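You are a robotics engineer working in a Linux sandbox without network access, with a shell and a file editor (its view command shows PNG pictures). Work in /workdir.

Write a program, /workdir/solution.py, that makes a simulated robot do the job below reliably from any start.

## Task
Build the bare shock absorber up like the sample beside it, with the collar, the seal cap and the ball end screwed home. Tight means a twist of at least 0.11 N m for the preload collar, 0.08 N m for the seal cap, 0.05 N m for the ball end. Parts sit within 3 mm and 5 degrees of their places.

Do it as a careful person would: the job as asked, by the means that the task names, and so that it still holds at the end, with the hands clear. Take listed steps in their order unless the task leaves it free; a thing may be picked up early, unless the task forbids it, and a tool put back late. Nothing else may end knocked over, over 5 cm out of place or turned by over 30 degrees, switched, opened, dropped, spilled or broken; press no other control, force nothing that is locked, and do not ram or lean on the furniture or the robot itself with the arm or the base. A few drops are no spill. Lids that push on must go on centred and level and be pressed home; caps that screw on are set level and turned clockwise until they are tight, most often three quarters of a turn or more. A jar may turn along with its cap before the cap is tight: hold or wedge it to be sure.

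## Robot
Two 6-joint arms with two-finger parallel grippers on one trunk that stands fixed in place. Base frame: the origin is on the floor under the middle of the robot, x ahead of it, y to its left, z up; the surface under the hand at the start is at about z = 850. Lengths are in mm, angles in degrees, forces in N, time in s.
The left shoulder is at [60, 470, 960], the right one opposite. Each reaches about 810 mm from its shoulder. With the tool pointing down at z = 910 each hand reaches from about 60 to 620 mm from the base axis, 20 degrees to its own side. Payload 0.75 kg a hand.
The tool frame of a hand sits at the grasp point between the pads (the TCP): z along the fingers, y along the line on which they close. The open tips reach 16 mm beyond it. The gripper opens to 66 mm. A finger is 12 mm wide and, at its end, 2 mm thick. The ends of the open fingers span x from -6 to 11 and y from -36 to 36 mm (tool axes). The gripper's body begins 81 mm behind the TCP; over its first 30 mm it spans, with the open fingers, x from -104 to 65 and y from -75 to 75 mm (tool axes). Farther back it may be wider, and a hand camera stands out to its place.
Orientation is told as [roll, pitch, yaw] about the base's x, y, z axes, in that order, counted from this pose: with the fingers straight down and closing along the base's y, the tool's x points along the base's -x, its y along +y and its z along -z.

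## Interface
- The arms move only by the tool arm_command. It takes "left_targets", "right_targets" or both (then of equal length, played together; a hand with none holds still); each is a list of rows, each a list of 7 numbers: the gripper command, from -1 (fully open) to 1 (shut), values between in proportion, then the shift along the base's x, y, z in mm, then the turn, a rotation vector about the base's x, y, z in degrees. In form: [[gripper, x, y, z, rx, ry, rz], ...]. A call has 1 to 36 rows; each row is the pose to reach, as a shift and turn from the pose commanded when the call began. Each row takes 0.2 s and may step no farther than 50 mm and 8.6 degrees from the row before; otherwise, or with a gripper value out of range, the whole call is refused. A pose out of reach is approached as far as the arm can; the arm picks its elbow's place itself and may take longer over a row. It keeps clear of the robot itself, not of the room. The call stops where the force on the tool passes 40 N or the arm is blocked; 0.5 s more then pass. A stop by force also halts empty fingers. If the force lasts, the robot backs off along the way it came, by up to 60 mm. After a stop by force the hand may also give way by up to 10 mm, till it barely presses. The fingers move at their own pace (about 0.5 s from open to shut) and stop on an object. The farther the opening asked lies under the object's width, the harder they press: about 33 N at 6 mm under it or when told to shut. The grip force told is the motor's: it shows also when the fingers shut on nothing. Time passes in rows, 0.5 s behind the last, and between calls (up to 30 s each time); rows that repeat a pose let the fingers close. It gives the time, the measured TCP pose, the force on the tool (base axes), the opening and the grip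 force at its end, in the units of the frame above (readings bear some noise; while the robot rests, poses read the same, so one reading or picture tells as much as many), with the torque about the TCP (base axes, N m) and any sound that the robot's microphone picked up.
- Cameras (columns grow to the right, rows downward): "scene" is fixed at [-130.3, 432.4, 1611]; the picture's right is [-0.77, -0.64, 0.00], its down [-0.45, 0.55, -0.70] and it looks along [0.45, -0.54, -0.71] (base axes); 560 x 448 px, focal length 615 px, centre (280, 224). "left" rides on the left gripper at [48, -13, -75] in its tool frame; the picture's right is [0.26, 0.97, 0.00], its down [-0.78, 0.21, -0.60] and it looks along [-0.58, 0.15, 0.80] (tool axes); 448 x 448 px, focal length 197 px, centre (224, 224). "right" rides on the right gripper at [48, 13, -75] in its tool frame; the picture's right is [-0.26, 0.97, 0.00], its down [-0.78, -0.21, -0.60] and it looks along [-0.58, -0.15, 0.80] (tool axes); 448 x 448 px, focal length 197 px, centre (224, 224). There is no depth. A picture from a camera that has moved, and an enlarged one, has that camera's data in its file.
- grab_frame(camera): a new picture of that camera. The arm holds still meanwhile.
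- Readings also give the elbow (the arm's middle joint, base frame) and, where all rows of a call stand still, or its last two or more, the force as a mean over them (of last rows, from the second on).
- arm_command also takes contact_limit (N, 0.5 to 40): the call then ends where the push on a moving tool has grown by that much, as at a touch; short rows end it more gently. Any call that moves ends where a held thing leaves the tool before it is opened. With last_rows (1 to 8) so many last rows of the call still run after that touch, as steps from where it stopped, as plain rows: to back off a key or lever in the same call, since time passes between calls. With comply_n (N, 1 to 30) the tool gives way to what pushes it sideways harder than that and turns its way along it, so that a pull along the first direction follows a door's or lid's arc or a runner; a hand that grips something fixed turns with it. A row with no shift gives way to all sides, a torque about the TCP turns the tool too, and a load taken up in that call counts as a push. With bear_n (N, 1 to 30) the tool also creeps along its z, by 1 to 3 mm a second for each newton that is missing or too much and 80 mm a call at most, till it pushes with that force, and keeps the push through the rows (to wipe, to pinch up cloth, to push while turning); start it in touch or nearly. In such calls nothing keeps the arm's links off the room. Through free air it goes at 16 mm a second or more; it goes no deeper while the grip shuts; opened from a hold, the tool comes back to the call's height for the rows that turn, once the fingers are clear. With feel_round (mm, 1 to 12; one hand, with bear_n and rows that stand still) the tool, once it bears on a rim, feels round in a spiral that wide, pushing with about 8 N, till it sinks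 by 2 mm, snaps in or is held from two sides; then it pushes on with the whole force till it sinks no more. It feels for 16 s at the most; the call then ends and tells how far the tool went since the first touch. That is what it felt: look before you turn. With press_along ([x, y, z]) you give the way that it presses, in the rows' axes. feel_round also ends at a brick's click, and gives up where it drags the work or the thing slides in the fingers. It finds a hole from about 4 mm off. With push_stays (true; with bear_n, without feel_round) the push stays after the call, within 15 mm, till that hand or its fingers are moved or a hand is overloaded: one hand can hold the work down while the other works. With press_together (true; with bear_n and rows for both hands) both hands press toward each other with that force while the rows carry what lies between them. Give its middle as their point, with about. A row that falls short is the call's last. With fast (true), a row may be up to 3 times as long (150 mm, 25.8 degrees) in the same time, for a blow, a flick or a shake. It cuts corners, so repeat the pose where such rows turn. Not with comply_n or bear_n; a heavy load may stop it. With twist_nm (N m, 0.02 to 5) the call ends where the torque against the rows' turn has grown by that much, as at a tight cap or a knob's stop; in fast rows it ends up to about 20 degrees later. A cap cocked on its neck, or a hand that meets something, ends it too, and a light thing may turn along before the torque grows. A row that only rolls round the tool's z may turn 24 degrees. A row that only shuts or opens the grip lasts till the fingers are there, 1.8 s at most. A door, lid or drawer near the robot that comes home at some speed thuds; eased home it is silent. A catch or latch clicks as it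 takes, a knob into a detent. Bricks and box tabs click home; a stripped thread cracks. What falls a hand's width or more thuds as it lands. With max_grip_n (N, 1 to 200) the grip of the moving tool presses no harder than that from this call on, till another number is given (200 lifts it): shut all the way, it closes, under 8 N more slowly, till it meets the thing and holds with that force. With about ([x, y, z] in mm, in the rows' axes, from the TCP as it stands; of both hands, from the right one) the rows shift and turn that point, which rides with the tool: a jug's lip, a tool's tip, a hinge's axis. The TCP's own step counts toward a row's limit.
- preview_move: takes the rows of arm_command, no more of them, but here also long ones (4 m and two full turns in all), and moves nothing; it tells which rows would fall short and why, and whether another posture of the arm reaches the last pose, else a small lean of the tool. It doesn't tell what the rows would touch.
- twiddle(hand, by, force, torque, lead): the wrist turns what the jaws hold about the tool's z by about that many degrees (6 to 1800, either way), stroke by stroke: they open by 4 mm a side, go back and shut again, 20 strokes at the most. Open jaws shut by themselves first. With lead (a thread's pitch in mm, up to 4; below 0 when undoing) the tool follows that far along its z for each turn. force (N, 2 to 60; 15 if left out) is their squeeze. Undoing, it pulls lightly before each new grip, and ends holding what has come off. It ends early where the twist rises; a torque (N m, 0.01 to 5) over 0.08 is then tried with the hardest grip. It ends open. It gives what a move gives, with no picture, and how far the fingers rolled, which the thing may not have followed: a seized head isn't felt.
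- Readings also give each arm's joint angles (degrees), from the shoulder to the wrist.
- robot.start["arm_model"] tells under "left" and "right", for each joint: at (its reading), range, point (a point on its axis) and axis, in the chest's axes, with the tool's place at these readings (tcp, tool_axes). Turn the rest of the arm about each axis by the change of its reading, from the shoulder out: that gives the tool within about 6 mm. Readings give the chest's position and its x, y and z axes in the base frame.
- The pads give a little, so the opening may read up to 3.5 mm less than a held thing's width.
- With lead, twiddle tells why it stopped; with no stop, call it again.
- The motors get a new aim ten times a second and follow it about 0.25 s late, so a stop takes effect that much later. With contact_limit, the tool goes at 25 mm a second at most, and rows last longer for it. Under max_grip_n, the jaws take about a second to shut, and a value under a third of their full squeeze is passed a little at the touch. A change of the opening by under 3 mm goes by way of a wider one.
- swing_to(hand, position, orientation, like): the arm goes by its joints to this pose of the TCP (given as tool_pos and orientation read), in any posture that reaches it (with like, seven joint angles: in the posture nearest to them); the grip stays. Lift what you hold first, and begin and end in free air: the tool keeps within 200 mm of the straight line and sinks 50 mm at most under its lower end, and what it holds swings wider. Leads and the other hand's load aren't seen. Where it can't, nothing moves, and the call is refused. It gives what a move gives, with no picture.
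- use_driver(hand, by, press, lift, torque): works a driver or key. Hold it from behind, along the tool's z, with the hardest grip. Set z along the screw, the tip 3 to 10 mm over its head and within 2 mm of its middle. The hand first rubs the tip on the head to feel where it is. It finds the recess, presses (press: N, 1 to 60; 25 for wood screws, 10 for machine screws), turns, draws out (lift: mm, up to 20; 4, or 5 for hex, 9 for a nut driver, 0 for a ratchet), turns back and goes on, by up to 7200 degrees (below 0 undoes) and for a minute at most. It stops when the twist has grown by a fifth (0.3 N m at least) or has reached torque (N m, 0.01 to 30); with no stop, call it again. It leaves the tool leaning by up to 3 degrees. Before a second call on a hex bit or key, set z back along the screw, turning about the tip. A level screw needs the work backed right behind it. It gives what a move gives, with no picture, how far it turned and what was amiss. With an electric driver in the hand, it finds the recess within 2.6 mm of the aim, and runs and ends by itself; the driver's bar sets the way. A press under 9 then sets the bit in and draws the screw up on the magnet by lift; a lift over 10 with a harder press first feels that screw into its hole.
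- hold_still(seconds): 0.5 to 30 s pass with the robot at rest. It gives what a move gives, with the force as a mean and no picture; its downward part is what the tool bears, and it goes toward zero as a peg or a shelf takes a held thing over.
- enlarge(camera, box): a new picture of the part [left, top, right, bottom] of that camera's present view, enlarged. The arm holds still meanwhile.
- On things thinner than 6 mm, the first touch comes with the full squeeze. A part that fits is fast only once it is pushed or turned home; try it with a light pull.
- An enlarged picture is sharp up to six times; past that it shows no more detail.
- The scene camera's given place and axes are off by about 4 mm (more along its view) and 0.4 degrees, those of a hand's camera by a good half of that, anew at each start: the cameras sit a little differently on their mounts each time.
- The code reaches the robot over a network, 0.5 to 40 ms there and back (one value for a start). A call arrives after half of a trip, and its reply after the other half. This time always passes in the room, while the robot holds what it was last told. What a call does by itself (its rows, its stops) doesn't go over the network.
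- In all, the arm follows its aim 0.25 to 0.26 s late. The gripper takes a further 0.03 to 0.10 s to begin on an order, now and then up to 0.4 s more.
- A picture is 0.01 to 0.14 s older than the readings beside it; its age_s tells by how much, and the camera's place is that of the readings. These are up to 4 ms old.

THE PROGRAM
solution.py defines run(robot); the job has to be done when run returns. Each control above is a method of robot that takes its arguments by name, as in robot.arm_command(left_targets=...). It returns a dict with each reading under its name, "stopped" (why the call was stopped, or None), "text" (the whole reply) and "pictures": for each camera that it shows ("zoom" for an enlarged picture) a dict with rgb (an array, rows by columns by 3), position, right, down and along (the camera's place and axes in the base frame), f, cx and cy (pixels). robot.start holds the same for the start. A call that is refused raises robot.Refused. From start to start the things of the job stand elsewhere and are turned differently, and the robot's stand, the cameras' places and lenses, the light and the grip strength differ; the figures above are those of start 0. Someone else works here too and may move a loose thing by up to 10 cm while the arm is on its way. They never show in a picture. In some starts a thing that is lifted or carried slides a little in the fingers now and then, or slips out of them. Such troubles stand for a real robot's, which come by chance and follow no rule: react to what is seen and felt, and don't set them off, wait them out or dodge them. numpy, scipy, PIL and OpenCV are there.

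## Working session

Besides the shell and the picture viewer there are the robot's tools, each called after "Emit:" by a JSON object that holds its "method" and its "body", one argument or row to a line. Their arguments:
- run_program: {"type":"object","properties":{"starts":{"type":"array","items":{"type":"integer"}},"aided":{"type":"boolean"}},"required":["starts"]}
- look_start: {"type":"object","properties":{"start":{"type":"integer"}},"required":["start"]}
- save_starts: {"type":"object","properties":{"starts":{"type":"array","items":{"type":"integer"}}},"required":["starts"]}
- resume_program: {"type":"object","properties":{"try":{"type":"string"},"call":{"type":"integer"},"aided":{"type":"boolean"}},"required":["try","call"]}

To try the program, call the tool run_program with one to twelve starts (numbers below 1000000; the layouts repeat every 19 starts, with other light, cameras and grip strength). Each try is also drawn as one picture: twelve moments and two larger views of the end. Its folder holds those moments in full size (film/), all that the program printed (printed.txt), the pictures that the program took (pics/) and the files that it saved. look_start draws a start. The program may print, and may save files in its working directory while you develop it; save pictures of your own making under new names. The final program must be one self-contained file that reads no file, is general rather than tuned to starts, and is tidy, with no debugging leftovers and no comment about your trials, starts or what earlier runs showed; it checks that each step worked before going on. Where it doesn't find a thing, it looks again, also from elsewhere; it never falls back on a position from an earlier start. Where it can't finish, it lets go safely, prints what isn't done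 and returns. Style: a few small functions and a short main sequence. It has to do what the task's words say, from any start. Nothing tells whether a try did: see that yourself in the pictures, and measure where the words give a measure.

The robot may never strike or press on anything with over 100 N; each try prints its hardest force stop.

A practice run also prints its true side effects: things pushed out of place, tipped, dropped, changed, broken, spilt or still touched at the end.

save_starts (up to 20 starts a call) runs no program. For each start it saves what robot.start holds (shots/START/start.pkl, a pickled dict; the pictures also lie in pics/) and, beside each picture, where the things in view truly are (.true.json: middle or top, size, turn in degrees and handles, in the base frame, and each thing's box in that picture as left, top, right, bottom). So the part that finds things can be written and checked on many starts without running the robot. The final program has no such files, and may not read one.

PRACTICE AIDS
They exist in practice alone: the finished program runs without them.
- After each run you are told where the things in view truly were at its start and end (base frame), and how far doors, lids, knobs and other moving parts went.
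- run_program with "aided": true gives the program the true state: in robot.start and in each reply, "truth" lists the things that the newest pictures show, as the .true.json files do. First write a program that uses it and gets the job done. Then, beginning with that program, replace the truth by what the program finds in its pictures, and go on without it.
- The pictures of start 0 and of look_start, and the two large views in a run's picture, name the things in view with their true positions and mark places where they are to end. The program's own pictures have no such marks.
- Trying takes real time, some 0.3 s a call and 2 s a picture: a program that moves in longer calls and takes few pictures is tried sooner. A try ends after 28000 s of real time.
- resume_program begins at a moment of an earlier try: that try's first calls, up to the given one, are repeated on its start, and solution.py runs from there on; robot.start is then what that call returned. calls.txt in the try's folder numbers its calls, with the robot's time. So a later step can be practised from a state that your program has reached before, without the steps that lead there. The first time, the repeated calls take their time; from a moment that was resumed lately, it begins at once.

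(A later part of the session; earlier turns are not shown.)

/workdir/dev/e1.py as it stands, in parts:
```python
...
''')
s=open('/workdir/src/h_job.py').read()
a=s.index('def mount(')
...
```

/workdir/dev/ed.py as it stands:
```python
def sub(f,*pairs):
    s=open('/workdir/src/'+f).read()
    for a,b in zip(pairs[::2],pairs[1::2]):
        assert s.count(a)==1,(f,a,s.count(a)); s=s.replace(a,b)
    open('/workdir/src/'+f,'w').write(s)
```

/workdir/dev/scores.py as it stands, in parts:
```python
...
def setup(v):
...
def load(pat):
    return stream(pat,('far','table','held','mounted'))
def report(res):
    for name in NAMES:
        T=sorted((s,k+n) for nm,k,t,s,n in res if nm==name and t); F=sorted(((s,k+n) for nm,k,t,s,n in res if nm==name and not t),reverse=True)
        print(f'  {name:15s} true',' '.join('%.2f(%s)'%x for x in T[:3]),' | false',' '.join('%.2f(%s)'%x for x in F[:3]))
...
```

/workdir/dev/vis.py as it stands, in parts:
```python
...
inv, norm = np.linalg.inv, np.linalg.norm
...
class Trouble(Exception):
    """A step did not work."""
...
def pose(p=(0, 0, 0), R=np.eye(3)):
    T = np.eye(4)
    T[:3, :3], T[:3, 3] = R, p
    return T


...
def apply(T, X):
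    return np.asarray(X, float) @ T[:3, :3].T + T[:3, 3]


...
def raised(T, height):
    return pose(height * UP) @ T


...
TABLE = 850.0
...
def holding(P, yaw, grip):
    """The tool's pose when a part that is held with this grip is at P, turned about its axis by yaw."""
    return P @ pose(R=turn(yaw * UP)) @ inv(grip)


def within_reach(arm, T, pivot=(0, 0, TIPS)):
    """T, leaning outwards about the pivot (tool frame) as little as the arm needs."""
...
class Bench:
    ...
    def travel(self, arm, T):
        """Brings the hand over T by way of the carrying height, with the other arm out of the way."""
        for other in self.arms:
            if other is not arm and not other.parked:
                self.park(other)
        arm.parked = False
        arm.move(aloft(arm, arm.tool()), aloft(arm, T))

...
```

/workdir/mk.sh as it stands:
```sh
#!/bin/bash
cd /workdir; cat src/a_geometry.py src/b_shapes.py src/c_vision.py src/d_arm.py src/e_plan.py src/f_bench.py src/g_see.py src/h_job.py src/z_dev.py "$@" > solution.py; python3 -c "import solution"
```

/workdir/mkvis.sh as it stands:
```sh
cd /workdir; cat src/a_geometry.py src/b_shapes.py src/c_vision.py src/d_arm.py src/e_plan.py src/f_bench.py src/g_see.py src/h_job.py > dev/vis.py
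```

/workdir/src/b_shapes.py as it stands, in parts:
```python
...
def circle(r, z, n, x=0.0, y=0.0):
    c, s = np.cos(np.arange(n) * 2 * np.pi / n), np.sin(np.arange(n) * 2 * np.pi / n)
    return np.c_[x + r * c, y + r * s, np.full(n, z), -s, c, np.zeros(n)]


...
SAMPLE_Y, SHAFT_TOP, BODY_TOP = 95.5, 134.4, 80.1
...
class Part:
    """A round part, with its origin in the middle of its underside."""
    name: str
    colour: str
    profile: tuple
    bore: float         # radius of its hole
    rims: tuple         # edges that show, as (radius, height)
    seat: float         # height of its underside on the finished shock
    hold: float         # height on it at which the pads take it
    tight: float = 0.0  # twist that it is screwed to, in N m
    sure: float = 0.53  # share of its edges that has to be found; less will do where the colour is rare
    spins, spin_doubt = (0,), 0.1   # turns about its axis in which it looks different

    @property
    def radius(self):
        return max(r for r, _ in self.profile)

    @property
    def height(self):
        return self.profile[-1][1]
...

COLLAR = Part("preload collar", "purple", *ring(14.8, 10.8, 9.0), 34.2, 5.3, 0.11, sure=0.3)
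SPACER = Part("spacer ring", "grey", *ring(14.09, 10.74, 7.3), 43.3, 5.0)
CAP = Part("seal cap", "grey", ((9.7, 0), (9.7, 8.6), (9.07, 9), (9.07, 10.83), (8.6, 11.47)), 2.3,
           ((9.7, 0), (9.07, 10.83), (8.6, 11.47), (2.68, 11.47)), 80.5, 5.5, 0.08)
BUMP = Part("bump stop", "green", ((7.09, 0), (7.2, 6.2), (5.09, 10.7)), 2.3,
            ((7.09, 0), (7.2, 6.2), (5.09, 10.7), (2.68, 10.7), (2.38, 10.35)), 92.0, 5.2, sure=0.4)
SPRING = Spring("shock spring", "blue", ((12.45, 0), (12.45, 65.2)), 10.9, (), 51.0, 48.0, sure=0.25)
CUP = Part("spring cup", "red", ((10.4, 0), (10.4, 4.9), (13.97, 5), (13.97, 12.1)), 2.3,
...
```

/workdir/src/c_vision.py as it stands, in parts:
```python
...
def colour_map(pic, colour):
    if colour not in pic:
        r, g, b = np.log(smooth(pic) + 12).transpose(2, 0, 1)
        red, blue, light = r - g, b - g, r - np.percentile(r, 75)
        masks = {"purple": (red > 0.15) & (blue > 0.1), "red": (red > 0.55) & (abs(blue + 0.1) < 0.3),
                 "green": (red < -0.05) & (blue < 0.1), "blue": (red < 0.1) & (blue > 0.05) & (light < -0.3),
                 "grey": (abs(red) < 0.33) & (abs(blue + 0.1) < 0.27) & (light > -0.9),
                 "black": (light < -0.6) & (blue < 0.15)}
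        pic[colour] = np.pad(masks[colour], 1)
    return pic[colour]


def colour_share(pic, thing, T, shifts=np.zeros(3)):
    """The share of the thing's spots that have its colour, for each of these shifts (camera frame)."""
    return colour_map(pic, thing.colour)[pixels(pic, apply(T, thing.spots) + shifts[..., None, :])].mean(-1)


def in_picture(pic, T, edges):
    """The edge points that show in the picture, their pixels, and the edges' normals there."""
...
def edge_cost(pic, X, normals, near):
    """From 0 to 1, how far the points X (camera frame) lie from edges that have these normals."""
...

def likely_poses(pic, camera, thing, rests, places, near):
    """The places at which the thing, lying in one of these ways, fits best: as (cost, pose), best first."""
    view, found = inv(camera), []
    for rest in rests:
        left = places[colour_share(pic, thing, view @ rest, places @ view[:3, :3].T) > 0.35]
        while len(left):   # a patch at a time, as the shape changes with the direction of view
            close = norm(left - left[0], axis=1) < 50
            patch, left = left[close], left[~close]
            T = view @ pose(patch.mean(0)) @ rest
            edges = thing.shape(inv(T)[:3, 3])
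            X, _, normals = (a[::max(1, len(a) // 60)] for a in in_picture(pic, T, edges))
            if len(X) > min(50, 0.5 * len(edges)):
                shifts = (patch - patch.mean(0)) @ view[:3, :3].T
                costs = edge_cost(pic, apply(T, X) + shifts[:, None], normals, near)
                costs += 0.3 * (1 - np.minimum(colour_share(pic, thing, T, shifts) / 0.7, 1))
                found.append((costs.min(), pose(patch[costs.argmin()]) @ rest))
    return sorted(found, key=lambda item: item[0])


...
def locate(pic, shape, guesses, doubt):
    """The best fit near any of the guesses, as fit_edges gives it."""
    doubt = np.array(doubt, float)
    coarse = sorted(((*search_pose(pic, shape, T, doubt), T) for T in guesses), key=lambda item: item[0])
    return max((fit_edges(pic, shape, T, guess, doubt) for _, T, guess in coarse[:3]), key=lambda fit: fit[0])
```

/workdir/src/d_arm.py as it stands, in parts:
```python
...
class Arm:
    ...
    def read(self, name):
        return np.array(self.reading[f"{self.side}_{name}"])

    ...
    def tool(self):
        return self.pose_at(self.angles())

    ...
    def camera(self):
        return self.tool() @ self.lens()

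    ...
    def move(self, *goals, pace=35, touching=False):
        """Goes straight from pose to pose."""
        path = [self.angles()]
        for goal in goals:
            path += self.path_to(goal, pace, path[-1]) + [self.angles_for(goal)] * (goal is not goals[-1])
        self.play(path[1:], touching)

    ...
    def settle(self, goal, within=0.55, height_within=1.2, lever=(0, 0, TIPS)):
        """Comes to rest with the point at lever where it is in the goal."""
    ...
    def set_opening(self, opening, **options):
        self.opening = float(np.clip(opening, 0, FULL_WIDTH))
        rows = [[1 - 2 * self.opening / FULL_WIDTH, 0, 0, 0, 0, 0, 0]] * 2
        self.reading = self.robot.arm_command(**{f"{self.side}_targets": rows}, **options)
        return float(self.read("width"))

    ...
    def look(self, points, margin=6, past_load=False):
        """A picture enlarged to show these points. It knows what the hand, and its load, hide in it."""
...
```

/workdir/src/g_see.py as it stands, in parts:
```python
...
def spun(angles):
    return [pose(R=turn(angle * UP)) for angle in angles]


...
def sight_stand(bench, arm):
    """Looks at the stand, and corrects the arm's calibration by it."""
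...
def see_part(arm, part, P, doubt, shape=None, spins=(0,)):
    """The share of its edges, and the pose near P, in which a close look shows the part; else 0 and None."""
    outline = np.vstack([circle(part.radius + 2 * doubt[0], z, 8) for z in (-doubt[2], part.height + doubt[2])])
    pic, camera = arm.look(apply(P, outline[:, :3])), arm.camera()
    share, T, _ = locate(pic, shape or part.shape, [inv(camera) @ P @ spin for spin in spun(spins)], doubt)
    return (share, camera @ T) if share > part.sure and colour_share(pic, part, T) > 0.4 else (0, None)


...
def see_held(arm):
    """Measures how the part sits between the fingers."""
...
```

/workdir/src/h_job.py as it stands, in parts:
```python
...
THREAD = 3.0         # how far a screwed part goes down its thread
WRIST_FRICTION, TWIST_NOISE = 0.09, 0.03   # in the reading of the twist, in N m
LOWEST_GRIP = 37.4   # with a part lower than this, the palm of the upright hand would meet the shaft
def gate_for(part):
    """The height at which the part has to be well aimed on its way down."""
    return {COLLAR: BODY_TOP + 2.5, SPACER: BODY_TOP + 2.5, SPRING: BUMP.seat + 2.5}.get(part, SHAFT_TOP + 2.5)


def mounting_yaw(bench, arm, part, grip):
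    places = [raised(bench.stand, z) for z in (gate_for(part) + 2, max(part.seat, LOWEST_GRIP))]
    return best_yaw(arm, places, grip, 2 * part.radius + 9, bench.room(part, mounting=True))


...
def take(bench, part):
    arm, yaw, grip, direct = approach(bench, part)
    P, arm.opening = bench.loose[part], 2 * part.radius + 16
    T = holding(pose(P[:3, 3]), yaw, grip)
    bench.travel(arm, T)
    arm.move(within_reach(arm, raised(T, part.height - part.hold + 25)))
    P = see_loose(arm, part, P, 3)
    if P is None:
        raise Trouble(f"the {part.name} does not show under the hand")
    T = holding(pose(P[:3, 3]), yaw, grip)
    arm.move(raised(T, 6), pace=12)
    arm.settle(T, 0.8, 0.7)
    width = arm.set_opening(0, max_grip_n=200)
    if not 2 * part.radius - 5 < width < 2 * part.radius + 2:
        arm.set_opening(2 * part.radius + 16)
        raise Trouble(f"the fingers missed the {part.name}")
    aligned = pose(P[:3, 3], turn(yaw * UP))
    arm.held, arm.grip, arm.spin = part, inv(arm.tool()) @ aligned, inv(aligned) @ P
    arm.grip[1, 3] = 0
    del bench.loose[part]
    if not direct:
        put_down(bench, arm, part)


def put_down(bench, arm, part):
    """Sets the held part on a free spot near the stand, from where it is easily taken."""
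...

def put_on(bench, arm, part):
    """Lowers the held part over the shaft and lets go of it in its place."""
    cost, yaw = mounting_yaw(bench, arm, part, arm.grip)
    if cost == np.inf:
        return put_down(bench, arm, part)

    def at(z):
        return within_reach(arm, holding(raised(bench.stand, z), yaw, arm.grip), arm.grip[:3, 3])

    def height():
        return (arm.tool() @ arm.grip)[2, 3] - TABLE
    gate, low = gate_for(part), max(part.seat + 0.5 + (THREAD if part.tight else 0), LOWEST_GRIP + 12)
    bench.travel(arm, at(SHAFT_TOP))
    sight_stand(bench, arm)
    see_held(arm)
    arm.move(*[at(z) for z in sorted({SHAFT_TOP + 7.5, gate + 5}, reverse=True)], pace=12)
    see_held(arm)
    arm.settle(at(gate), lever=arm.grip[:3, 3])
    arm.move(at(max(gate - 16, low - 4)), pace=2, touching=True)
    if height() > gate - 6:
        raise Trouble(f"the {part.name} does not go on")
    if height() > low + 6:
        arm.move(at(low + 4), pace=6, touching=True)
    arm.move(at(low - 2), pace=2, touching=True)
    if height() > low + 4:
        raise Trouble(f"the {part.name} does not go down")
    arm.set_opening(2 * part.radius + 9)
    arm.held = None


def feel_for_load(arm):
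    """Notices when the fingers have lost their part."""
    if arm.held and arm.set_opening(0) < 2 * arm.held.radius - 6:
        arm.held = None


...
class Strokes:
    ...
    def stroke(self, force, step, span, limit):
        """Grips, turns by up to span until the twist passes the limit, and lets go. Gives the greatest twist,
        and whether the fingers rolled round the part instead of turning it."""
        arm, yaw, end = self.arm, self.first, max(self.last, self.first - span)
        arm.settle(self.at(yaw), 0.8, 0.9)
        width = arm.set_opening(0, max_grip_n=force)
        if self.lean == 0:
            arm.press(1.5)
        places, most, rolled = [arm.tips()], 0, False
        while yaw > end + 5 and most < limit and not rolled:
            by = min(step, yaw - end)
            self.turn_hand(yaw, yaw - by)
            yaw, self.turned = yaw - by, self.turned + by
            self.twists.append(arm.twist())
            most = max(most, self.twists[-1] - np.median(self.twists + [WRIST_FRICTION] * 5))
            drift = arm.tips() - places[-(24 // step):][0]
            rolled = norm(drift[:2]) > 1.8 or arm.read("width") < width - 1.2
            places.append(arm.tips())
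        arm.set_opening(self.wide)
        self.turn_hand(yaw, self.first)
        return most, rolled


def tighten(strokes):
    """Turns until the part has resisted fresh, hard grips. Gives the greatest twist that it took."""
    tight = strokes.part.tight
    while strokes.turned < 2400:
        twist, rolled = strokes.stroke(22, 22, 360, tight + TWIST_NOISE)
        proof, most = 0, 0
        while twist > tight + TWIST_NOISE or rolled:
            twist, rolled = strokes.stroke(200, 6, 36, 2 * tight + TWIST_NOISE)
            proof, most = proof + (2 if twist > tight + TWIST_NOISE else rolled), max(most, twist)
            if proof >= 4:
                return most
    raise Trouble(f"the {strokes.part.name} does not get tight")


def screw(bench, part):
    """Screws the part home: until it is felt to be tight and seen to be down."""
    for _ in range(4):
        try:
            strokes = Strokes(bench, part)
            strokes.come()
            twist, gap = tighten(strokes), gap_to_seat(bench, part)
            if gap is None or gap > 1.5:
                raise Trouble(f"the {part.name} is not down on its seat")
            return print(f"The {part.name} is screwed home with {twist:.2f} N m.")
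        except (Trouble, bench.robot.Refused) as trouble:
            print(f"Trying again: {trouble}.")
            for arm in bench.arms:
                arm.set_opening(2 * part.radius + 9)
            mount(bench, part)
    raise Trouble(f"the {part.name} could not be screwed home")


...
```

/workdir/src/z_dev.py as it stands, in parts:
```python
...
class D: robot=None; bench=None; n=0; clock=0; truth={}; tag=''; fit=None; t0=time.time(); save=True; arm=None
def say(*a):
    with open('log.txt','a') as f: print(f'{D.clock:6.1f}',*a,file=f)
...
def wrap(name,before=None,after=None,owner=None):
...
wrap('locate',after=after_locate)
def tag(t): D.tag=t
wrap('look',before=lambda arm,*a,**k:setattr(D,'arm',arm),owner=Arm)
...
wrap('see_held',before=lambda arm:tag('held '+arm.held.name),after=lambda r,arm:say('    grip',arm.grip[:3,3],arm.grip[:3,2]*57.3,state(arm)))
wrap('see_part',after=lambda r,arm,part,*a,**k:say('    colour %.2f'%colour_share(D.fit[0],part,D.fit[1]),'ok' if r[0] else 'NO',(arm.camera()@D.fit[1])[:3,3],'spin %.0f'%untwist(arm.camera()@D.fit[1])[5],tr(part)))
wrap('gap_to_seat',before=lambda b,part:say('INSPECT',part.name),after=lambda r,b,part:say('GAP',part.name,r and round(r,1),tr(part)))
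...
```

```bash
cd /workdir/dev; cat > e2.py <<'E'
from ed import sub
sub('b_shapes.py',
'''    sure: float = 0.53  # share of its edges that has to be found; less will do where the colour is rare
''','''    sure: float = 0.55  # likeness that it has to show; less will do where the colour is rare
''',
'0.11, sure=0.3)','0.11, sure=0.35)',
'CAP = Part("seal cap", "grey",','CAP = Part("seal cap", "silver",',
'80.5, 5.5, 0.08)','80.5, 5.5, 0.08, sure=0.5)',
'92.0, 5.2, sure=0.4)','92.0, 5.2, sure=0.5)',
'48.0, sure=0.25)','48.0, sure=0.5)')
sub('c_vision.py',
'''        masks = {"purple": (red > 0.15) & (blue > 0.1), "red": (red > 0.55) & (abs(blue + 0.1) < 0.3),
                 "green": (red < -0.05) & (blue < 0.1), "blue": (red < 0.1) & (blue > 0.05) & (light < -0.3),
                 "grey": (abs(red) < 0.33) & (abs(blue + 0.1) < 0.27) & (light > -0.9),
                 "black": (light < -0.6) & (blue < 0.15)}
''','''        pale = (abs(red) < 0.33) & (abs(blue + 0.1) < 0.27)
        masks = {"purple": (red > 0.15) & (blue > 0.1), "red": (red > 0.55) & (abs(blue + 0.1) < 0.3),
                 "green": (red < -0.05) & (blue < 0.1), "blue": (red < 0.1) & (blue > 0.05) & (light < -0.3),
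                 "silver": pale & (light > -0.5), "grey": pale & (light > -0.9),
                 "black": (light < -0.6) & (blue < 0.15) & (abs(red - 0.12) < 0.28)}
''',
'''def likely_poses(''','''def likeness(pic, shape, T):
    """From 0 to 1, how well the shape's edges lie on those of the picture."""
    edges = shape(inv(T)[:3, 3])
    X, _, normals = in_picture(pic, T, edges)
    if len(X) < 10:
        return 0.0
    return (1 - edge_cost(pic, apply(T, X), normals, max(2.5, pic["f"] / T[2, 3]))) * min(1, len(X) / len(edges) / 0.7)


def likely_poses(''')
sub('g_see.py',
'''    pic, camera = arm.look(apply(P, outline[:, :3])), arm.camera()
    share, T, _ = locate(pic, shape or part.shape, [inv(camera) @ P @ spin for spin in spun(spins)], doubt)
    return (share, camera @ T) if share > part.sure and colour_share(pic, part, T) > 0.4 else (0, None)
''','''    pic, camera, shape = arm.look(apply(P, outline[:, :3])), arm.camera(), shape or part.shape
    share, T, _ = locate(pic, shape, [inv(camera) @ P @ spin for spin in spun(spins)], doubt)
    if likeness(pic, shape, T) > part.sure and colour_share(pic, part, T) > 0.4:
        return share, camera @ T
    return 0, None
''')
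s=open('/workdir/src/h_job.py').read()
a,b=s.index('def put_on('),s.index('def feel_for_load')
s=s[:a]+'''def lower(arm, at, z, enough, pace):
    """Lowers the held part towards the height z, rocking it if it catches, until it is down to enough."""
    for push, rock in ((2, 0), (4, 1.5), (6, 2.5)):
        ring = circle(rock, 0, 6)[:, :3] if rock else []
        arm.move(*[pose(shift) @ at(z - push) for shift in ring], at(z - push), pace=pace, touching=True)
        if (arm.tool() @ arm.grip)[2, 3] - TABLE < enough:
            return
    raise Trouble(f"the {arm.held.name} does not go down")


def put_on(bench, arm, part):
    """Lowers the held part over the shaft and lets go of it in its place."""
    cost, yaw = mounting_yaw(bench, arm, part, arm.grip)
    if cost == np.inf:
        return put_down(bench, arm, part)

    def at(z):
        return within_reach(arm, holding(raised(bench.stand, z), yaw, arm.grip), arm.grip[:3, 3])
    gate, low = gate_for(part), max(part.seat + 0.5 + (THREAD if part.tight else 0), LOWEST_GRIP + 12)
    bench.travel(arm, at(SHAFT_TOP))
    sight_stand(bench, arm)
    see_held(arm)
    arm.move(*[at(z) for z in sorted({SHAFT_TOP + 7.5, gate + 5}, reverse=True)], pace=12)
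    see_held(arm)
    arm.settle(at(gate + 1), 0.55, 2, lever=arm.grip[:3, 3])
    lower(arm, at, max(gate - 12, low), gate - 6, 2)
    lower(arm, at, low, low + (5 if low > part.seat + 5 else 2), 3)
    arm.set_opening(2 * part.radius + 9)
    arm.held = None


'''+s[b:]
a,b=s.index('def tighten('),s.index('def screw(')
s=s[:a]+'''def tighten(strokes):
    """Turns until the part has resisted fresh grips. Gives the greatest twist that it took."""
    tight = strokes.part.tight
    felt, sure = tight + TWIST_NOISE, 1.3 * tight + TWIST_NOISE
    while strokes.turned < 2400:
        twist, rolled = strokes.stroke(SQUEEZE, 22, 360, felt)
        squeeze, proof, most = SQUEEZE, 0, 0
        while twist > felt or rolled:
            twist, rolled = strokes.stroke(squeeze, 6, 36, 2 * tight + TWIST_NOISE)
            proof, most = proof + (3 if twist > sure else 1), max(most, twist)
            if proof >= 6 and most > felt:
                return most
            if proof > 12:
                break
            squeeze = squeeze if twist > sure else 200
    raise Trouble(f"the {strokes.part.name} does not get tight")


'''+s[b:]
open('/workdir/src/h_job.py','w').write(s)
sub('h_job.py','gap > 1.5','gap > 2','arm.settle(self.at(yaw), 0.8, 0.9)','arm.settle(self.at(yaw), 1.0, 1.4)','arm.settle(T, 0.8, 0.7)','arm.settle(T, 1.0, 1.0)',
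'WRIST_FRICTION, TWIST_NOISE','SQUEEZE = 21.0       # with which the pads slip at some twice the twist that is needed\nWRIST_FRICTION, TWIST_NOISE')
sub('z_dev.py',"say('    colour %.2f'%colour_share(D.fit[0],part,D.fit[1]),","say('    like %.2f'%D.like,'colour %.2f'%colour_share(D.fit[0],part,D.fit[1]),",
"def tag(t)","wrap('likeness',after=lambda r,*a:setattr(D,'like',r))\ndef tag(t)")
E
python3 e2.py; cd ..; ./mk.sh; bash mkvis.sh; cd dev; cat > accept2.py <<'E'
from scores import *
res=[];col=[]
for pat in sys.argv[1:]:
  for v in load(pat):
    if 'tool' not in v: continue
    kind,part,shape,true,cam,off=setup(v); pic=v['pic']; T=v['T']; c=colour_share(pic,part,T); s=likeness(pic,shape,T)
    if true or c>.4: res.append((part.name,kind[0],true,s,v['name']))
    if true or s>part.sure: col.append((part.name,kind[0],true,c,v['name']))
print('likeness'); report(res); print('colour'); report(col)
E
python3 accept2.py '019*' '016*'
```

```text
likeness
  preload collar  true 0.47(f209:017) 0.52(f206:006) 0.53(f209:023)  | false 
  spacer ring     true 0.68(f209:007) 0.69(f100:015) 0.75(f206:018)  | false 0.30(f206:019)
  seal cap        true 0.62(f200:027) 0.64(f102:014) 0.66(f202:025)  | false 0.71(f200:024) 0.71(f200:019) 0.47(f205:061)
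  bump stop       true 0.54(h102:063) 0.63(h110:059) 0.69(f206:024)  | false 
  shock spring    true 0.61(h201:087) 0.62(h96:074) 0.62(h207:098)  | false 
  spring cup      true 0.48(f110:040) 0.80(h100:093) 0.82(h100:094)  | false 0.37(f208:028) 0.35(f208:023) 0.32(f96:017)
  ball end        true 0.46(h110:141) 0.47(f110:041) 0.47(h110:143)  | false 0.47(f203:025) 0.47(f203:026) 0.47(f207:068)
colour
  preload collar  true 0.62(f204:006) 0.62(m100:029) 0.62(m100:032)  | false 0.00(f204:031)
  spacer ring     true 0.62(f203:007) 0.62(f96:007) 0.62(h208:052)  | false 0.19(f102:007) 0.12(f208:029) 0.12(f208:024)
  seal cap        true 0.69(h100:048) 0.69(h100:049) 0.69(h100:050)  | false 1.00(f200:019) 0.88(f200:024) 0.00(f205:065)
  bump stop       true 0.88(f96:058) 0.88(h102:063) 0.88(h102:064)  | false 
  shock spring    true 0.53(h100:081) 0.53(h100:083) 0.56(h100:077)  | false 
  spring cup      true 0.38(f110:040) 0.75(m100:096) 0.75(m102:094)  | false 
  ball end        true 0.33(m201:110) 0.42(f96:061) 0.50(m207:128)  | false 
```

```bash
cd /workdir && wc -l src/*.py && cat mk.sh && cat src/a_geometry.py src/b_shapes.py
```

```text
   76 src/a_geometry.py
  187 src/b_shapes.py
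  164 src/c_vision.py
  239 src/d_arm.py
  105 src/e_plan.py
   37 src/exp1.py
   25 src/exp2.py
   46 src/exp3.py
   11 src/exp4.py
   37 src/f_bench.py
  133 src/g_see.py
  290 src/h_job.py
   31 src/run.py
   99 src/z_dev.py
 1480 total
#!/bin/bash
cd /workdir; cat src/a_geometry.py src/b_shapes.py src/c_vision.py src/d_arm.py src/e_plan.py src/f_bench.py src/g_see.py src/h_job.py src/z_dev.py "$@" > solution.py; python3 -c "import solution"
"""Builds the bare shock absorber up like the sample beside it.

Lengths are in mm, angles in degrees; poses are 4 x 4 matrices. Things are
found by fitting edge models to the hand cameras' pictures, and every sighting
of the stand also calibrates the arm that took the picture.
"""
from dataclasses import dataclass

import cv2
import numpy as np
from scipy.optimize import least_squares
from scipy.spatial.transform import Rotation

inv, norm = np.linalg.inv, np.linalg.norm
UP = np.array([0.0, 0.0, 1.0])
DOWNWARD = np.diag([-1.0, 1.0, -1.0])


class Trouble(Exception):
    """A step did not work."""


# ---------------------------------------------------------------- poses

def turn(vector):
    return Rotation.from_rotvec(vector, degrees=True).as_matrix()


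def turn_vector(R):
    return Rotation.from_matrix(R).as_rotvec(degrees=True)


def pose(p=(0, 0, 0), R=np.eye(3)):
    T = np.eye(4)
    T[:3, :3], T[:3, 3] = R, p
    return T


def twist(x):
    return pose(x[:3], turn(x[3:]))


def untwist(T):
    return np.r_[T[:3, 3], turn_vector(T[:3, :3])]


def step_between(A, B):
    """Shift and turn from pose A to pose B, in the base's axes."""
    return np.r_[B[:3, 3] - A[:3, 3], turn_vector(B[:3, :3] @ A[:3, :3].T)]


def apply(T, X):
    return np.asarray(X, float) @ T[:3, :3].T + T[:3, 3]


def unit(v):
    return v / (norm(v, axis=-1, keepdims=True) + 1e-12)


def about(point, R):
    return pose(point - R @ point, R)


def raised(T, height):
    return pose(height * UP) @ T


def uprighting(axis):
    """The least turn that makes this axis point up."""
    return Rotation.align_vectors([UP], [axis])[0].as_matrix()


def tilt_of(T):
    return np.degrees(np.arccos(np.clip(T[2, 2], -1, 1)))


# ---------------------------------------------------------------- shapes
# A shape is a function from the eye's place to the edges seen from there,
# as rows of [point, tangent]. A profile is an outline as (radius, height).

def line(a, b, n):
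    a, b = np.array(a, float), np.array(b, float)
    return np.hstack([a + (b - a) * np.linspace(0.06, 0.94, n)[:, None], np.tile(unit(b - a), (n, 1))])


def circle(r, z, n, x=0.0, y=0.0):
    c, s = np.cos(np.arange(n) * 2 * np.pi / n), np.sin(np.arange(n) * 2 * np.pi / n)
    return np.c_[x + r * c, y + r * s, np.full(n, z), -s, c, np.zeros(n)]


def flanks(low, high, n, eye, y=0.0):
    """The two outlines of an upright cone between two rims."""
    (r0, z0), (r1, z1), way = low, high, eye[:2] - [0, y]
    half = np.arccos(np.clip((r0 + (r1 - r0) * (eye[2] - z0) / (z1 - z0)) / norm(way), -1, 1))
    sides = [np.array([np.cos(a), np.sin(a)]) for a in np.arctan2(way[1], way[0]) + np.array([half, -half])]
    return np.vstack([line([*(r0 * u + [0, y]), z0], [*(r1 * u + [0, y]), z1], n) for u in sides])


def placed(shape, T):
    """The shape, moved to the pose T."""
    def moved(eye):
        edges = shape(apply(inv(T), eye))
        return np.c_[apply(T, edges[:, :3]), edges[:, 3:] @ T[:3, :3].T]
    return moved


def in_column(X, profile, y=0.0):
    r, z = np.transpose(profile)
    return np.hypot(X[..., 0], X[..., 1] - y) + 0.12 < np.interp(X[..., 2], z, r, 0, 0)


def unhidden(edges, eye, solid, steps=np.r_[0.6:24:0.6, 24:170:2.0]):
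    """The edges whose lines of sight are free of the solid at these distances towards the eye."""
    return edges[~solid(edges[:, None, :3] + unit(eye - edges[:, :3])[:, None] * steps[:, None]).any(1)]


TIPS = 18.1   # how far the fingertips reach along the tool's z


def finger_edges(width):
    edges = []
    for s in (-1, 1):
        y = s * width / 2
        edges += [line([8.15, y, TIPS], [-1.59, y, TIPS], 12), line([-1.59, y, TIPS], [-13.53, y + s * 3.33, -14], 20),
                  line([8.15, y + s * 2.06, TIPS], [12.65, y + s * 11.6, -4], 20)]
    return np.vstack(edges)


def in_fingers(X, width):
    x, out, back = X[..., 0], abs(X[..., 1]) - width / 2, TIPS + 0.3 - X[..., 2]
    return ((back > 0) & (out > 0.1 * back - 0.2) & (out < 2.4 + 0.5 * back)
            & (x > -2 - 0.37 * back) & (x < np.minimum(8.4 + 0.22 * back, 26)))


SAMPLE_Y, SHAFT_TOP, BODY_TOP = 95.5, 134.4, 80.1
BARE = [(12.45, 0), (12.45, 33), (10.23, 34), (10.23, 78.55), (9.06, BODY_TOP), (5.6, 80.2), (5.6, 87.14),
        (2, 87.2), (2, 133), (1.2, SHAFT_TOP)]
SAMPLE = [(12.45, 0), (12.45, 34), (14.1, 34.1), (14.1, 50.6), (12.3, 50.7), (12.3, 117), (14.05, 117.03),
          (14.05, 124.2), (6, 124.3), (6, 138), (7.4, 145), (6, 152)]


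class Stand:
    """The stand, with its origin on the table under the bare shock; the sample stands along y."""
    colour, spots = "red", circle(10, 122, 10, y=SAMPLE_Y)[:, :3]

    def __init__(self):
        self.mounted = []

    def solid(self, X):
        beside = abs(abs(X[..., 1] - SAMPLE_Y / 2) - SAMPLE_Y / 2)
        blocks = (X[..., 2] < 21.75) & (abs(X[..., 0]) < 17.4) & (beside < 21.4)
        parts = [in_column(X - part.seat * UP, part.profile) for part in self.mounted]
        return np.any([blocks, in_column(X, BARE), in_column(X, SAMPLE, SAMPLE_Y), *parts], axis=0)

    def shape(self, eye):
        edges = [line([-27, y, 4.8], [27, y, 4.8], 20) for y in (-44.77, 140.28)]
        for s in (-1, 1):
            edges.append(line([s * 29.72, -41, 4.8], [s * 29.72, 136, 4.8], 60))
            for y in (-38.23, 133.74):
                edges += [circle(3.4, 4.8, 12, s * 23.13, y), circle(1.19, 5.9, 6, s * 23.13, y)]
            for y in (0, SAMPLE_Y):
                edges += [line([s * 17.59, y - 19, 21.75], [s * 17.59, y + 19, 21.75], 12),
                          line([-15, y + s * 21.62, 21.75], [15, y + s * 21.62, 21.75], 10)]
        edges += [flanks((12.45, 22), (12.45, 33), 4, eye, y) for y in (0, SAMPLE_Y)]
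        edges += [circle(12.45, 32.93, 30), flanks((10.23, 48), (10.23, 78.5), 12, eye), circle(10.23, 78.55, 30),
                  circle(9.06, BODY_TOP, 30), circle(5.6, 87.14, 20), flanks((2.02, 88), (2.02, 124), 14, eye),
                  circle(1.22, SHAFT_TOP, 10), flanks((6, 124), (6, 134), 4, eye, SAMPLE_Y)]
        edges += [circle(14.06, z, 32, y=SAMPLE_Y) for z in (43.52, 117.03, 124.2)]
        return unhidden(np.vstack(edges), eye, self.solid)


@dataclass(frozen=True)
class Part:
    """A round part, with its origin in the middle of its underside."""
    name: str
    colour: str
    profile: tuple
    bore: float         # radius of its hole
    rims: tuple         # edges that show, as (radius, height)
    seat: float         # height of its underside on the finished shock
    hold: float         # height on it at which the pads take it
    tight: float = 0.0  # twist that it is screwed to, in N m
    sure: float = 0.55  # likeness that it has to show; less will do where the colour is rare
    spins, spin_doubt = (0,), 0.1   # turns about its axis in which it looks different

    @property
    def radius(self):
        return max(r for r, _ in self.profile)

    @property
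    def height(self):
        return self.profile[-1][1]

    @property
    def spots(self):
        """Points within it, at which a picture shows its colour."""
        r = (self.bore + self.profile[-1][0]) / 2
        return np.vstack([circle(r, z, 8)[:, :3] for z in (0.5, self.height - 0.5)])

    def solid(self, X):
        return in_column(X, self.profile) & (np.hypot(X[..., 0], X[..., 1]) > self.bore + 0.1)

    def shape(self, eye):
        edges = [circle(r, z, int(14 + 3 * r)) for r, z in self.rims]
        edges += [flanks(a, b, 4, eye) for a, b in zip(self.profile, self.profile[1:]) if b[1] - a[1] > 3]
        return unhidden(np.vstack(edges), eye, self.solid, np.r_[0.6:30:0.6])


class Spring(Part):
    spins, spin_doubt = range(0, 360, 45), 20

    def wire(self, turns):
        z = np.interp(turns, [0, 0.9, 8.1, 9], [0.77, 2.47, 62.7, 64.4])
        return np.c_[11.68 * np.cos(2 * np.pi * turns), 11.68 * np.sin(2 * np.pi * turns), z]

    @property
    def spots(self):
        return self.wire(np.linspace(0, 9, 32))

    def shape(self, eye):
        turns = np.linspace(0, 8.99, 220)
        X = self.wire(turns)
        along = unit(self.wire(turns + 0.002) - X)
        aside = 0.77 * unit(np.cross(along, eye - X))
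        return np.vstack([np.c_[X + aside, along], np.c_[X - aside, along]])


class BallEnd(Part):
    spins, spin_doubt = range(0, 180, 20), 10

    @property
    def spots(self):
        return np.vstack([circle(2.5, z, 4)[:, :3] for z in (3, 10, 25)])

    def solid(self, X):
        eye = (np.hypot(X[..., 0], X[..., 2] - 20.7) < 6.6) & (abs(X[..., 1]) < 2.95)
        return eye | in_column(X, self.profile[:2])

    def shape(self, eye):
        def disc(eye):
            return np.vstack([circle(6.7, -3.03, 64), circle(6.7, 3.03, 64), flanks((6.7, -3.03), (6.7, 3.03), 10, eye)])
        top = placed(disc, pose(20.7 * UP, turn([90, 0, 0])))(eye)
        edges = [circle(5.97, 0, 64), flanks(*self.profile[:2], 12, eye), top[top[:, 2] > 18]]
        return unhidden(np.vstack(edges), eye, self.solid, np.r_[-28:28:0.5])   # it is black: only its outline shows


def ring(outer, bore, height):
    return ((outer, 0), (outer, height)), bore, tuple((r, z) for r in (outer, bore) for z in (0, height))


COLLAR = Part("preload collar", "purple", *ring(14.8, 10.8, 9.0), 34.2, 5.3, 0.11, sure=0.35)
SPACER = Part("spacer ring", "grey", *ring(14.09, 10.74, 7.3), 43.3, 5.0)
CAP = Part("seal cap", "silver", ((9.7, 0), (9.7, 8.6), (9.07, 9), (9.07, 10.83), (8.6, 11.47)), 2.3,
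           ((9.7, 0), (9.07, 10.83), (8.6, 11.47), (2.68, 11.47)), 80.5, 5.5, 0.08, sure=0.5)
BUMP = Part("bump stop", "green", ((7.09, 0), (7.2, 6.2), (5.09, 10.7)), 2.3,
            ((7.09, 0), (7.2, 6.2), (5.09, 10.7), (2.68, 10.7), (2.38, 10.35)), 92.0, 5.2, sure=0.5)
SPRING = Spring("shock spring", "blue", ((12.45, 0), (12.45, 65.2)), 10.9, (), 51.0, 48.0, sure=0.5)
CUP = Part("spring cup", "red", ((10.4, 0), (10.4, 4.9), (13.97, 5), (13.97, 12.1)), 2.3,
           ((13.97, 5), (13.97, 12), (2.45, 12.2)), 112.0, 7.0)
BALL = BallEnd("ball end", "black", ((5.97, 0), (5.97, 12), (6.7, 21), (4, 27.4)), 2.1, (), 124.4, 7.0, 0.05)
PARTS = (COLLAR, SPACER, CAP, BUMP, SPRING, CUP, BALL)
```

```bash
cd /workdir && cat src/c_vision.py
```

```text
# ---------------------------------------------------------------- finding shapes in pictures
# T is the pose of a shape in the camera's frame; a doubt is a twist in the shape's frame.

def camera_pose(pic):
    return pose(pic["position"], turn(turn_vector(np.c_[pic["right"], pic["down"], pic["along"]])))


def project(pic, X):
    return X[..., :2] / np.maximum(X[..., 2:], 1.0) * pic["f"] + [pic["cx"], pic["cy"]]


def pixels(pic, X):
    """Rows and columns of these points in a map that has a border of one pixel round the picture."""
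    uv = np.clip(project(pic, X) + 1, 0, np.array(pic["rgb"].shape[1::-1]) + 1).astype(int)
    return uv[..., 1], uv[..., 0]


def enlarged(robot, camera, X, margin):
    """A new picture that just shows the points X (camera frame)."""
    whole = robot.start["pictures"][camera]
    uv, full = project(whole, X), np.array(whole["rgb"].shape[1::-1])
    low, high = np.clip(uv.min(0) - margin, 0, full), np.clip(uv.max(0) + margin, 0, full)
    size = int(np.clip((high - low).max(), 75, full.min()))
    left, top = (int(a) for a in np.clip((low + high - size) / 2, 0, full - size))
    if size > 420:
        return robot.grab_frame(camera=camera)["pictures"][camera]
    return robot.enlarge(camera=camera, box=[left, top, left + size, top + size])["pictures"]["zoom"]


def smooth(pic):
    if "smooth" not in pic:
        pic["smooth"] = cv2.GaussianBlur(pic["rgb"].astype(np.float32), (0, 0), 0.8)
    return pic["smooth"]


def colour_map(pic, colour):
    if colour not in pic:
        r, g, b = np.log(smooth(pic) + 12).transpose(2, 0, 1)
        red, blue, light = r - g, b - g, r - np.percentile(r, 75)
        pale = (abs(red) < 0.33) & (abs(blue + 0.1) < 0.27)
        masks = {"purple": (red > 0.15) & (blue > 0.1), "red": (red > 0.55) & (abs(blue + 0.1) < 0.3),
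                 "green": (red < -0.05) & (blue < 0.1), "blue": (red < 0.1) & (blue > 0.05) & (light < -0.3),
                 "silver": pale & (light > -0.5), "grey": pale & (light > -0.9),
                 "black": (light < -0.6) & (blue < 0.15) & (abs(red - 0.12) < 0.28)}
        pic[colour] = np.pad(masks[colour], 1)
    return pic[colour]


def colour_share(pic, thing, T, shifts=np.zeros(3)):
    """The share of the thing's spots that have its colour, for each of these shifts (camera frame)."""
    return colour_map(pic, thing.colour)[pixels(pic, apply(T, thing.spots) + shifts[..., None, :])].mean(-1)


def in_picture(pic, T, edges):
    """The edge points that show in the picture, their pixels, and the edges' normals there."""
    X = apply(T, edges[:, :3])
    uv = project(pic, X)
    along = unit(project(pic, apply(T, edges[:, :3] + 0.1 * edges[:, 3:])) - uv)
    shown = ((uv > 3) & (uv < np.array(pic["rgb"].shape[1::-1]) - 3)).all(1)
    if "hides" in pic:
        shown &= ~pic["hides"](X)
    return edges[shown, :3], uv[shown], along[shown][:, ::-1] * [-1, 1]


def edge_cost(pic, X, normals, near):
    """From 0 to 1, how far the points X (camera frame) lie from edges that have these normals."""
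    if "distances" not in pic:
        gx, gy = cv2.Sobel(smooth(pic), -1, 1, 0), cv2.Sobel(smooth(pic), -1, 0, 1)
        edge = cv2.Canny(gx.astype(np.int16), gy.astype(np.int16), 30, 60, L2gradient=True) > 0
        angle = 0.5 * np.arctan2(2 * (gx * gy).sum(2), (gx * gx - gy * gy).sum(2))
        masks = [~edge | (abs(np.sin(angle - k * np.pi / 12)) > 0.3) for k in range(12)]
        maps = [cv2.distanceTransform(np.uint8(mask), cv2.DIST_L2, 3) for mask in masks]
        pic["distances"] = np.pad(maps, ((0, 0), (1, 1), (1, 1)), constant_values=99)
    bins = np.round(np.arctan2(normals[..., 1], normals[..., 0]) / np.pi * 12).astype(int) % 12
    return np.minimum(pic["distances"][(bins, *pixels(pic, X))] / near, 1).mean(-1)


def likeness(pic, shape, T):
    """From 0 to 1, how well the shape's edges lie on those of the picture."""
    edges = shape(inv(T)[:3, 3])
    X, _, normals = in_picture(pic, T, edges)
    if len(X) < 10:
        return 0.0
    return (1 - edge_cost(pic, apply(T, X), normals, max(2.5, pic["f"] / T[2, 3]))) * min(1, len(X) / len(edges) / 0.7)


def likely_poses(pic, camera, thing, rests, places, near):
    """The places at which the thing, lying in one of these ways, fits best: as (cost, pose), best first."""
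    view, found = inv(camera), []
    for rest in rests:
        left = places[colour_share(pic, thing, view @ rest, places @ view[:3, :3].T) > 0.35]
        while len(left):   # a patch at a time, as the shape changes with the direction of view
            close = norm(left - left[0], axis=1) < 50
            patch, left = left[close], left[~close]
            T = view @ pose(patch.mean(0)) @ rest
            edges = thing.shape(inv(T)[:3, 3])
            X, _, normals = (a[::max(1, len(a) // 60)] for a in in_picture(pic, T, edges))
            if len(X) > min(50, 0.5 * len(edges)):
                shifts = (patch - patch.mean(0)) @ view[:3, :3].T
                costs = edge_cost(pic, apply(T, X) + shifts[:, None], normals, near)
                costs += 0.3 * (1 - np.minimum(colour_share(pic, thing, T, shifts) / 0.7, 1))
                found.append((costs.min(), pose(patch[costs.argmin()]) @ rest))
    return sorted(found, key=lambda item: item[0])


def search_pose(pic, shape, T, doubt):
    """Coarse search round T by evolving a crowd of guesses. Gives the cost and the pose."""
    X, _, normals = (a[::max(1, len(a) // 130)] for a in in_picture(pic, T, shape(inv(T)[:3, 3])))
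    if len(X) < 10:
        return 1.0, T
    middle, rng = T @ pose(X.mean(0)), np.random.default_rng(0)
    guesses = rng.normal(size=(8000, 6)) * doubt
    for heat in 0.82 ** np.arange(14):
        moved = apply(middle, (X - X.mean(0)) @ turn(guesses[:, 3:]).transpose(0, 2, 1) + guesses[:, None, :3])
        near = max(2.0, 0.3 * max(doubt[:3]) * heat * pic["f"] / middle[2, 3])
        cost = edge_cost(pic, moved, normals, near) + 0.003 * ((guesses / doubt) ** 2).sum(1)
        best = np.argsort(cost)[:60]
        a, b, c = guesses[rng.choice(best, (3, 1000))]
        noise = rng.normal(size=a.shape) * doubt * heat * [0.1, 0.1, 0.15, 0.2, 0.2, 0.2]
        guesses = np.vstack([guesses[best], a + 0.4 * (b - c) + noise])
    return cost.min(), middle @ twist(guesses[0]) @ pose(-X.mean(0))


def nearest_edges(pic, uv, normals, reach):
    """Offset along each normal to the best edge nearby, and that edge's strength."""
    s = np.arange(-reach - 1, reach + 1.01, 0.5)
    P, aside = uv[:, None] + s[:, None] * normals[:, None] - 0.5, normals[:, None, ::-1] * [-1, 1]
    profile = np.mean([cv2.remap(smooth(pic), (P + k * aside).astype(np.float32), None, cv2.INTER_CUBIC,
                                 borderMode=cv2.BORDER_REPLICATE) for k in (-1.5, 0, 1.5)], axis=0)
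    slope = norm(profile[:, 2:] - profile[:, :-2], axis=2)
    a, b, c, s = slope[:, :-2], slope[:, 1:-1], slope[:, 2:], s[2:-2]
    score = np.sqrt(b) * (b >= a) * (b >= c) * np.exp(-(s / reach) ** 2)
    k = np.arange(len(uv)), score.argmax(1)
    return s[k[1]] + 0.25 * (a - c)[k] / np.minimum((a - 2 * b + c)[k], -1e-6), b[k] * (score[k] > 0)


def fit_edges(pic, shape, T, expected, doubt):
    """Refines T. Gives the share of the edges that were found, the pose and its information matrix."""
    prior = np.diag(1 / np.square(doubt))
    for reach in (1.5, 1, 0.7, 0.5, 0.4, 0.35, 0.35):
        edges = shape(inv(T)[:3, 3])
        X, uv, normals = in_picture(pic, T, edges)
        if len(X) < 10:
            return 0.0, T, prior
        C = apply(T, X)
        reach = max(1.8, reach * pic["f"] / np.median(C[:, 2]))
        offsets, strength = nearest_edges(pic, uv, normals, reach)
        slopes = (np.c_[normals, -(normals * C[:, :2]).sum(1) / C[:, 2]] * pic["f"] / C[:, 2:]) @ T[:3, :3]
        A, r = (a[strength > 3] / (0.3 * reach) for a in (np.c_[slopes, np.radians(np.cross(X, slopes))], offsets))
        x, pull = np.zeros(6), prior @ untwist(inv(T) @ expected)
        for _ in range(6):
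            weighted = A.T * 0.3 / (1 + (r - A @ x) ** 2) ** 2
            x = np.linalg.solve(weighted @ A + prior, weighted @ r + pull)
        T = T @ twist(x)
    return (abs(r - A @ x) < 1.1).sum() / max(len(X), 0.7 * len(edges)), T, weighted @ A


def locate(pic, shape, guesses, doubt):
    """The best fit near any of the guesses, as fit_edges gives it."""
    doubt = np.array(doubt, float)
    coarse = sorted(((*search_pose(pic, shape, T, doubt), T) for T in guesses), key=lambda item: item[0])
    return max((fit_edges(pic, shape, T, guess, doubt) for _, T, guess in coarse[:3]), key=lambda fit: fit[0])
```

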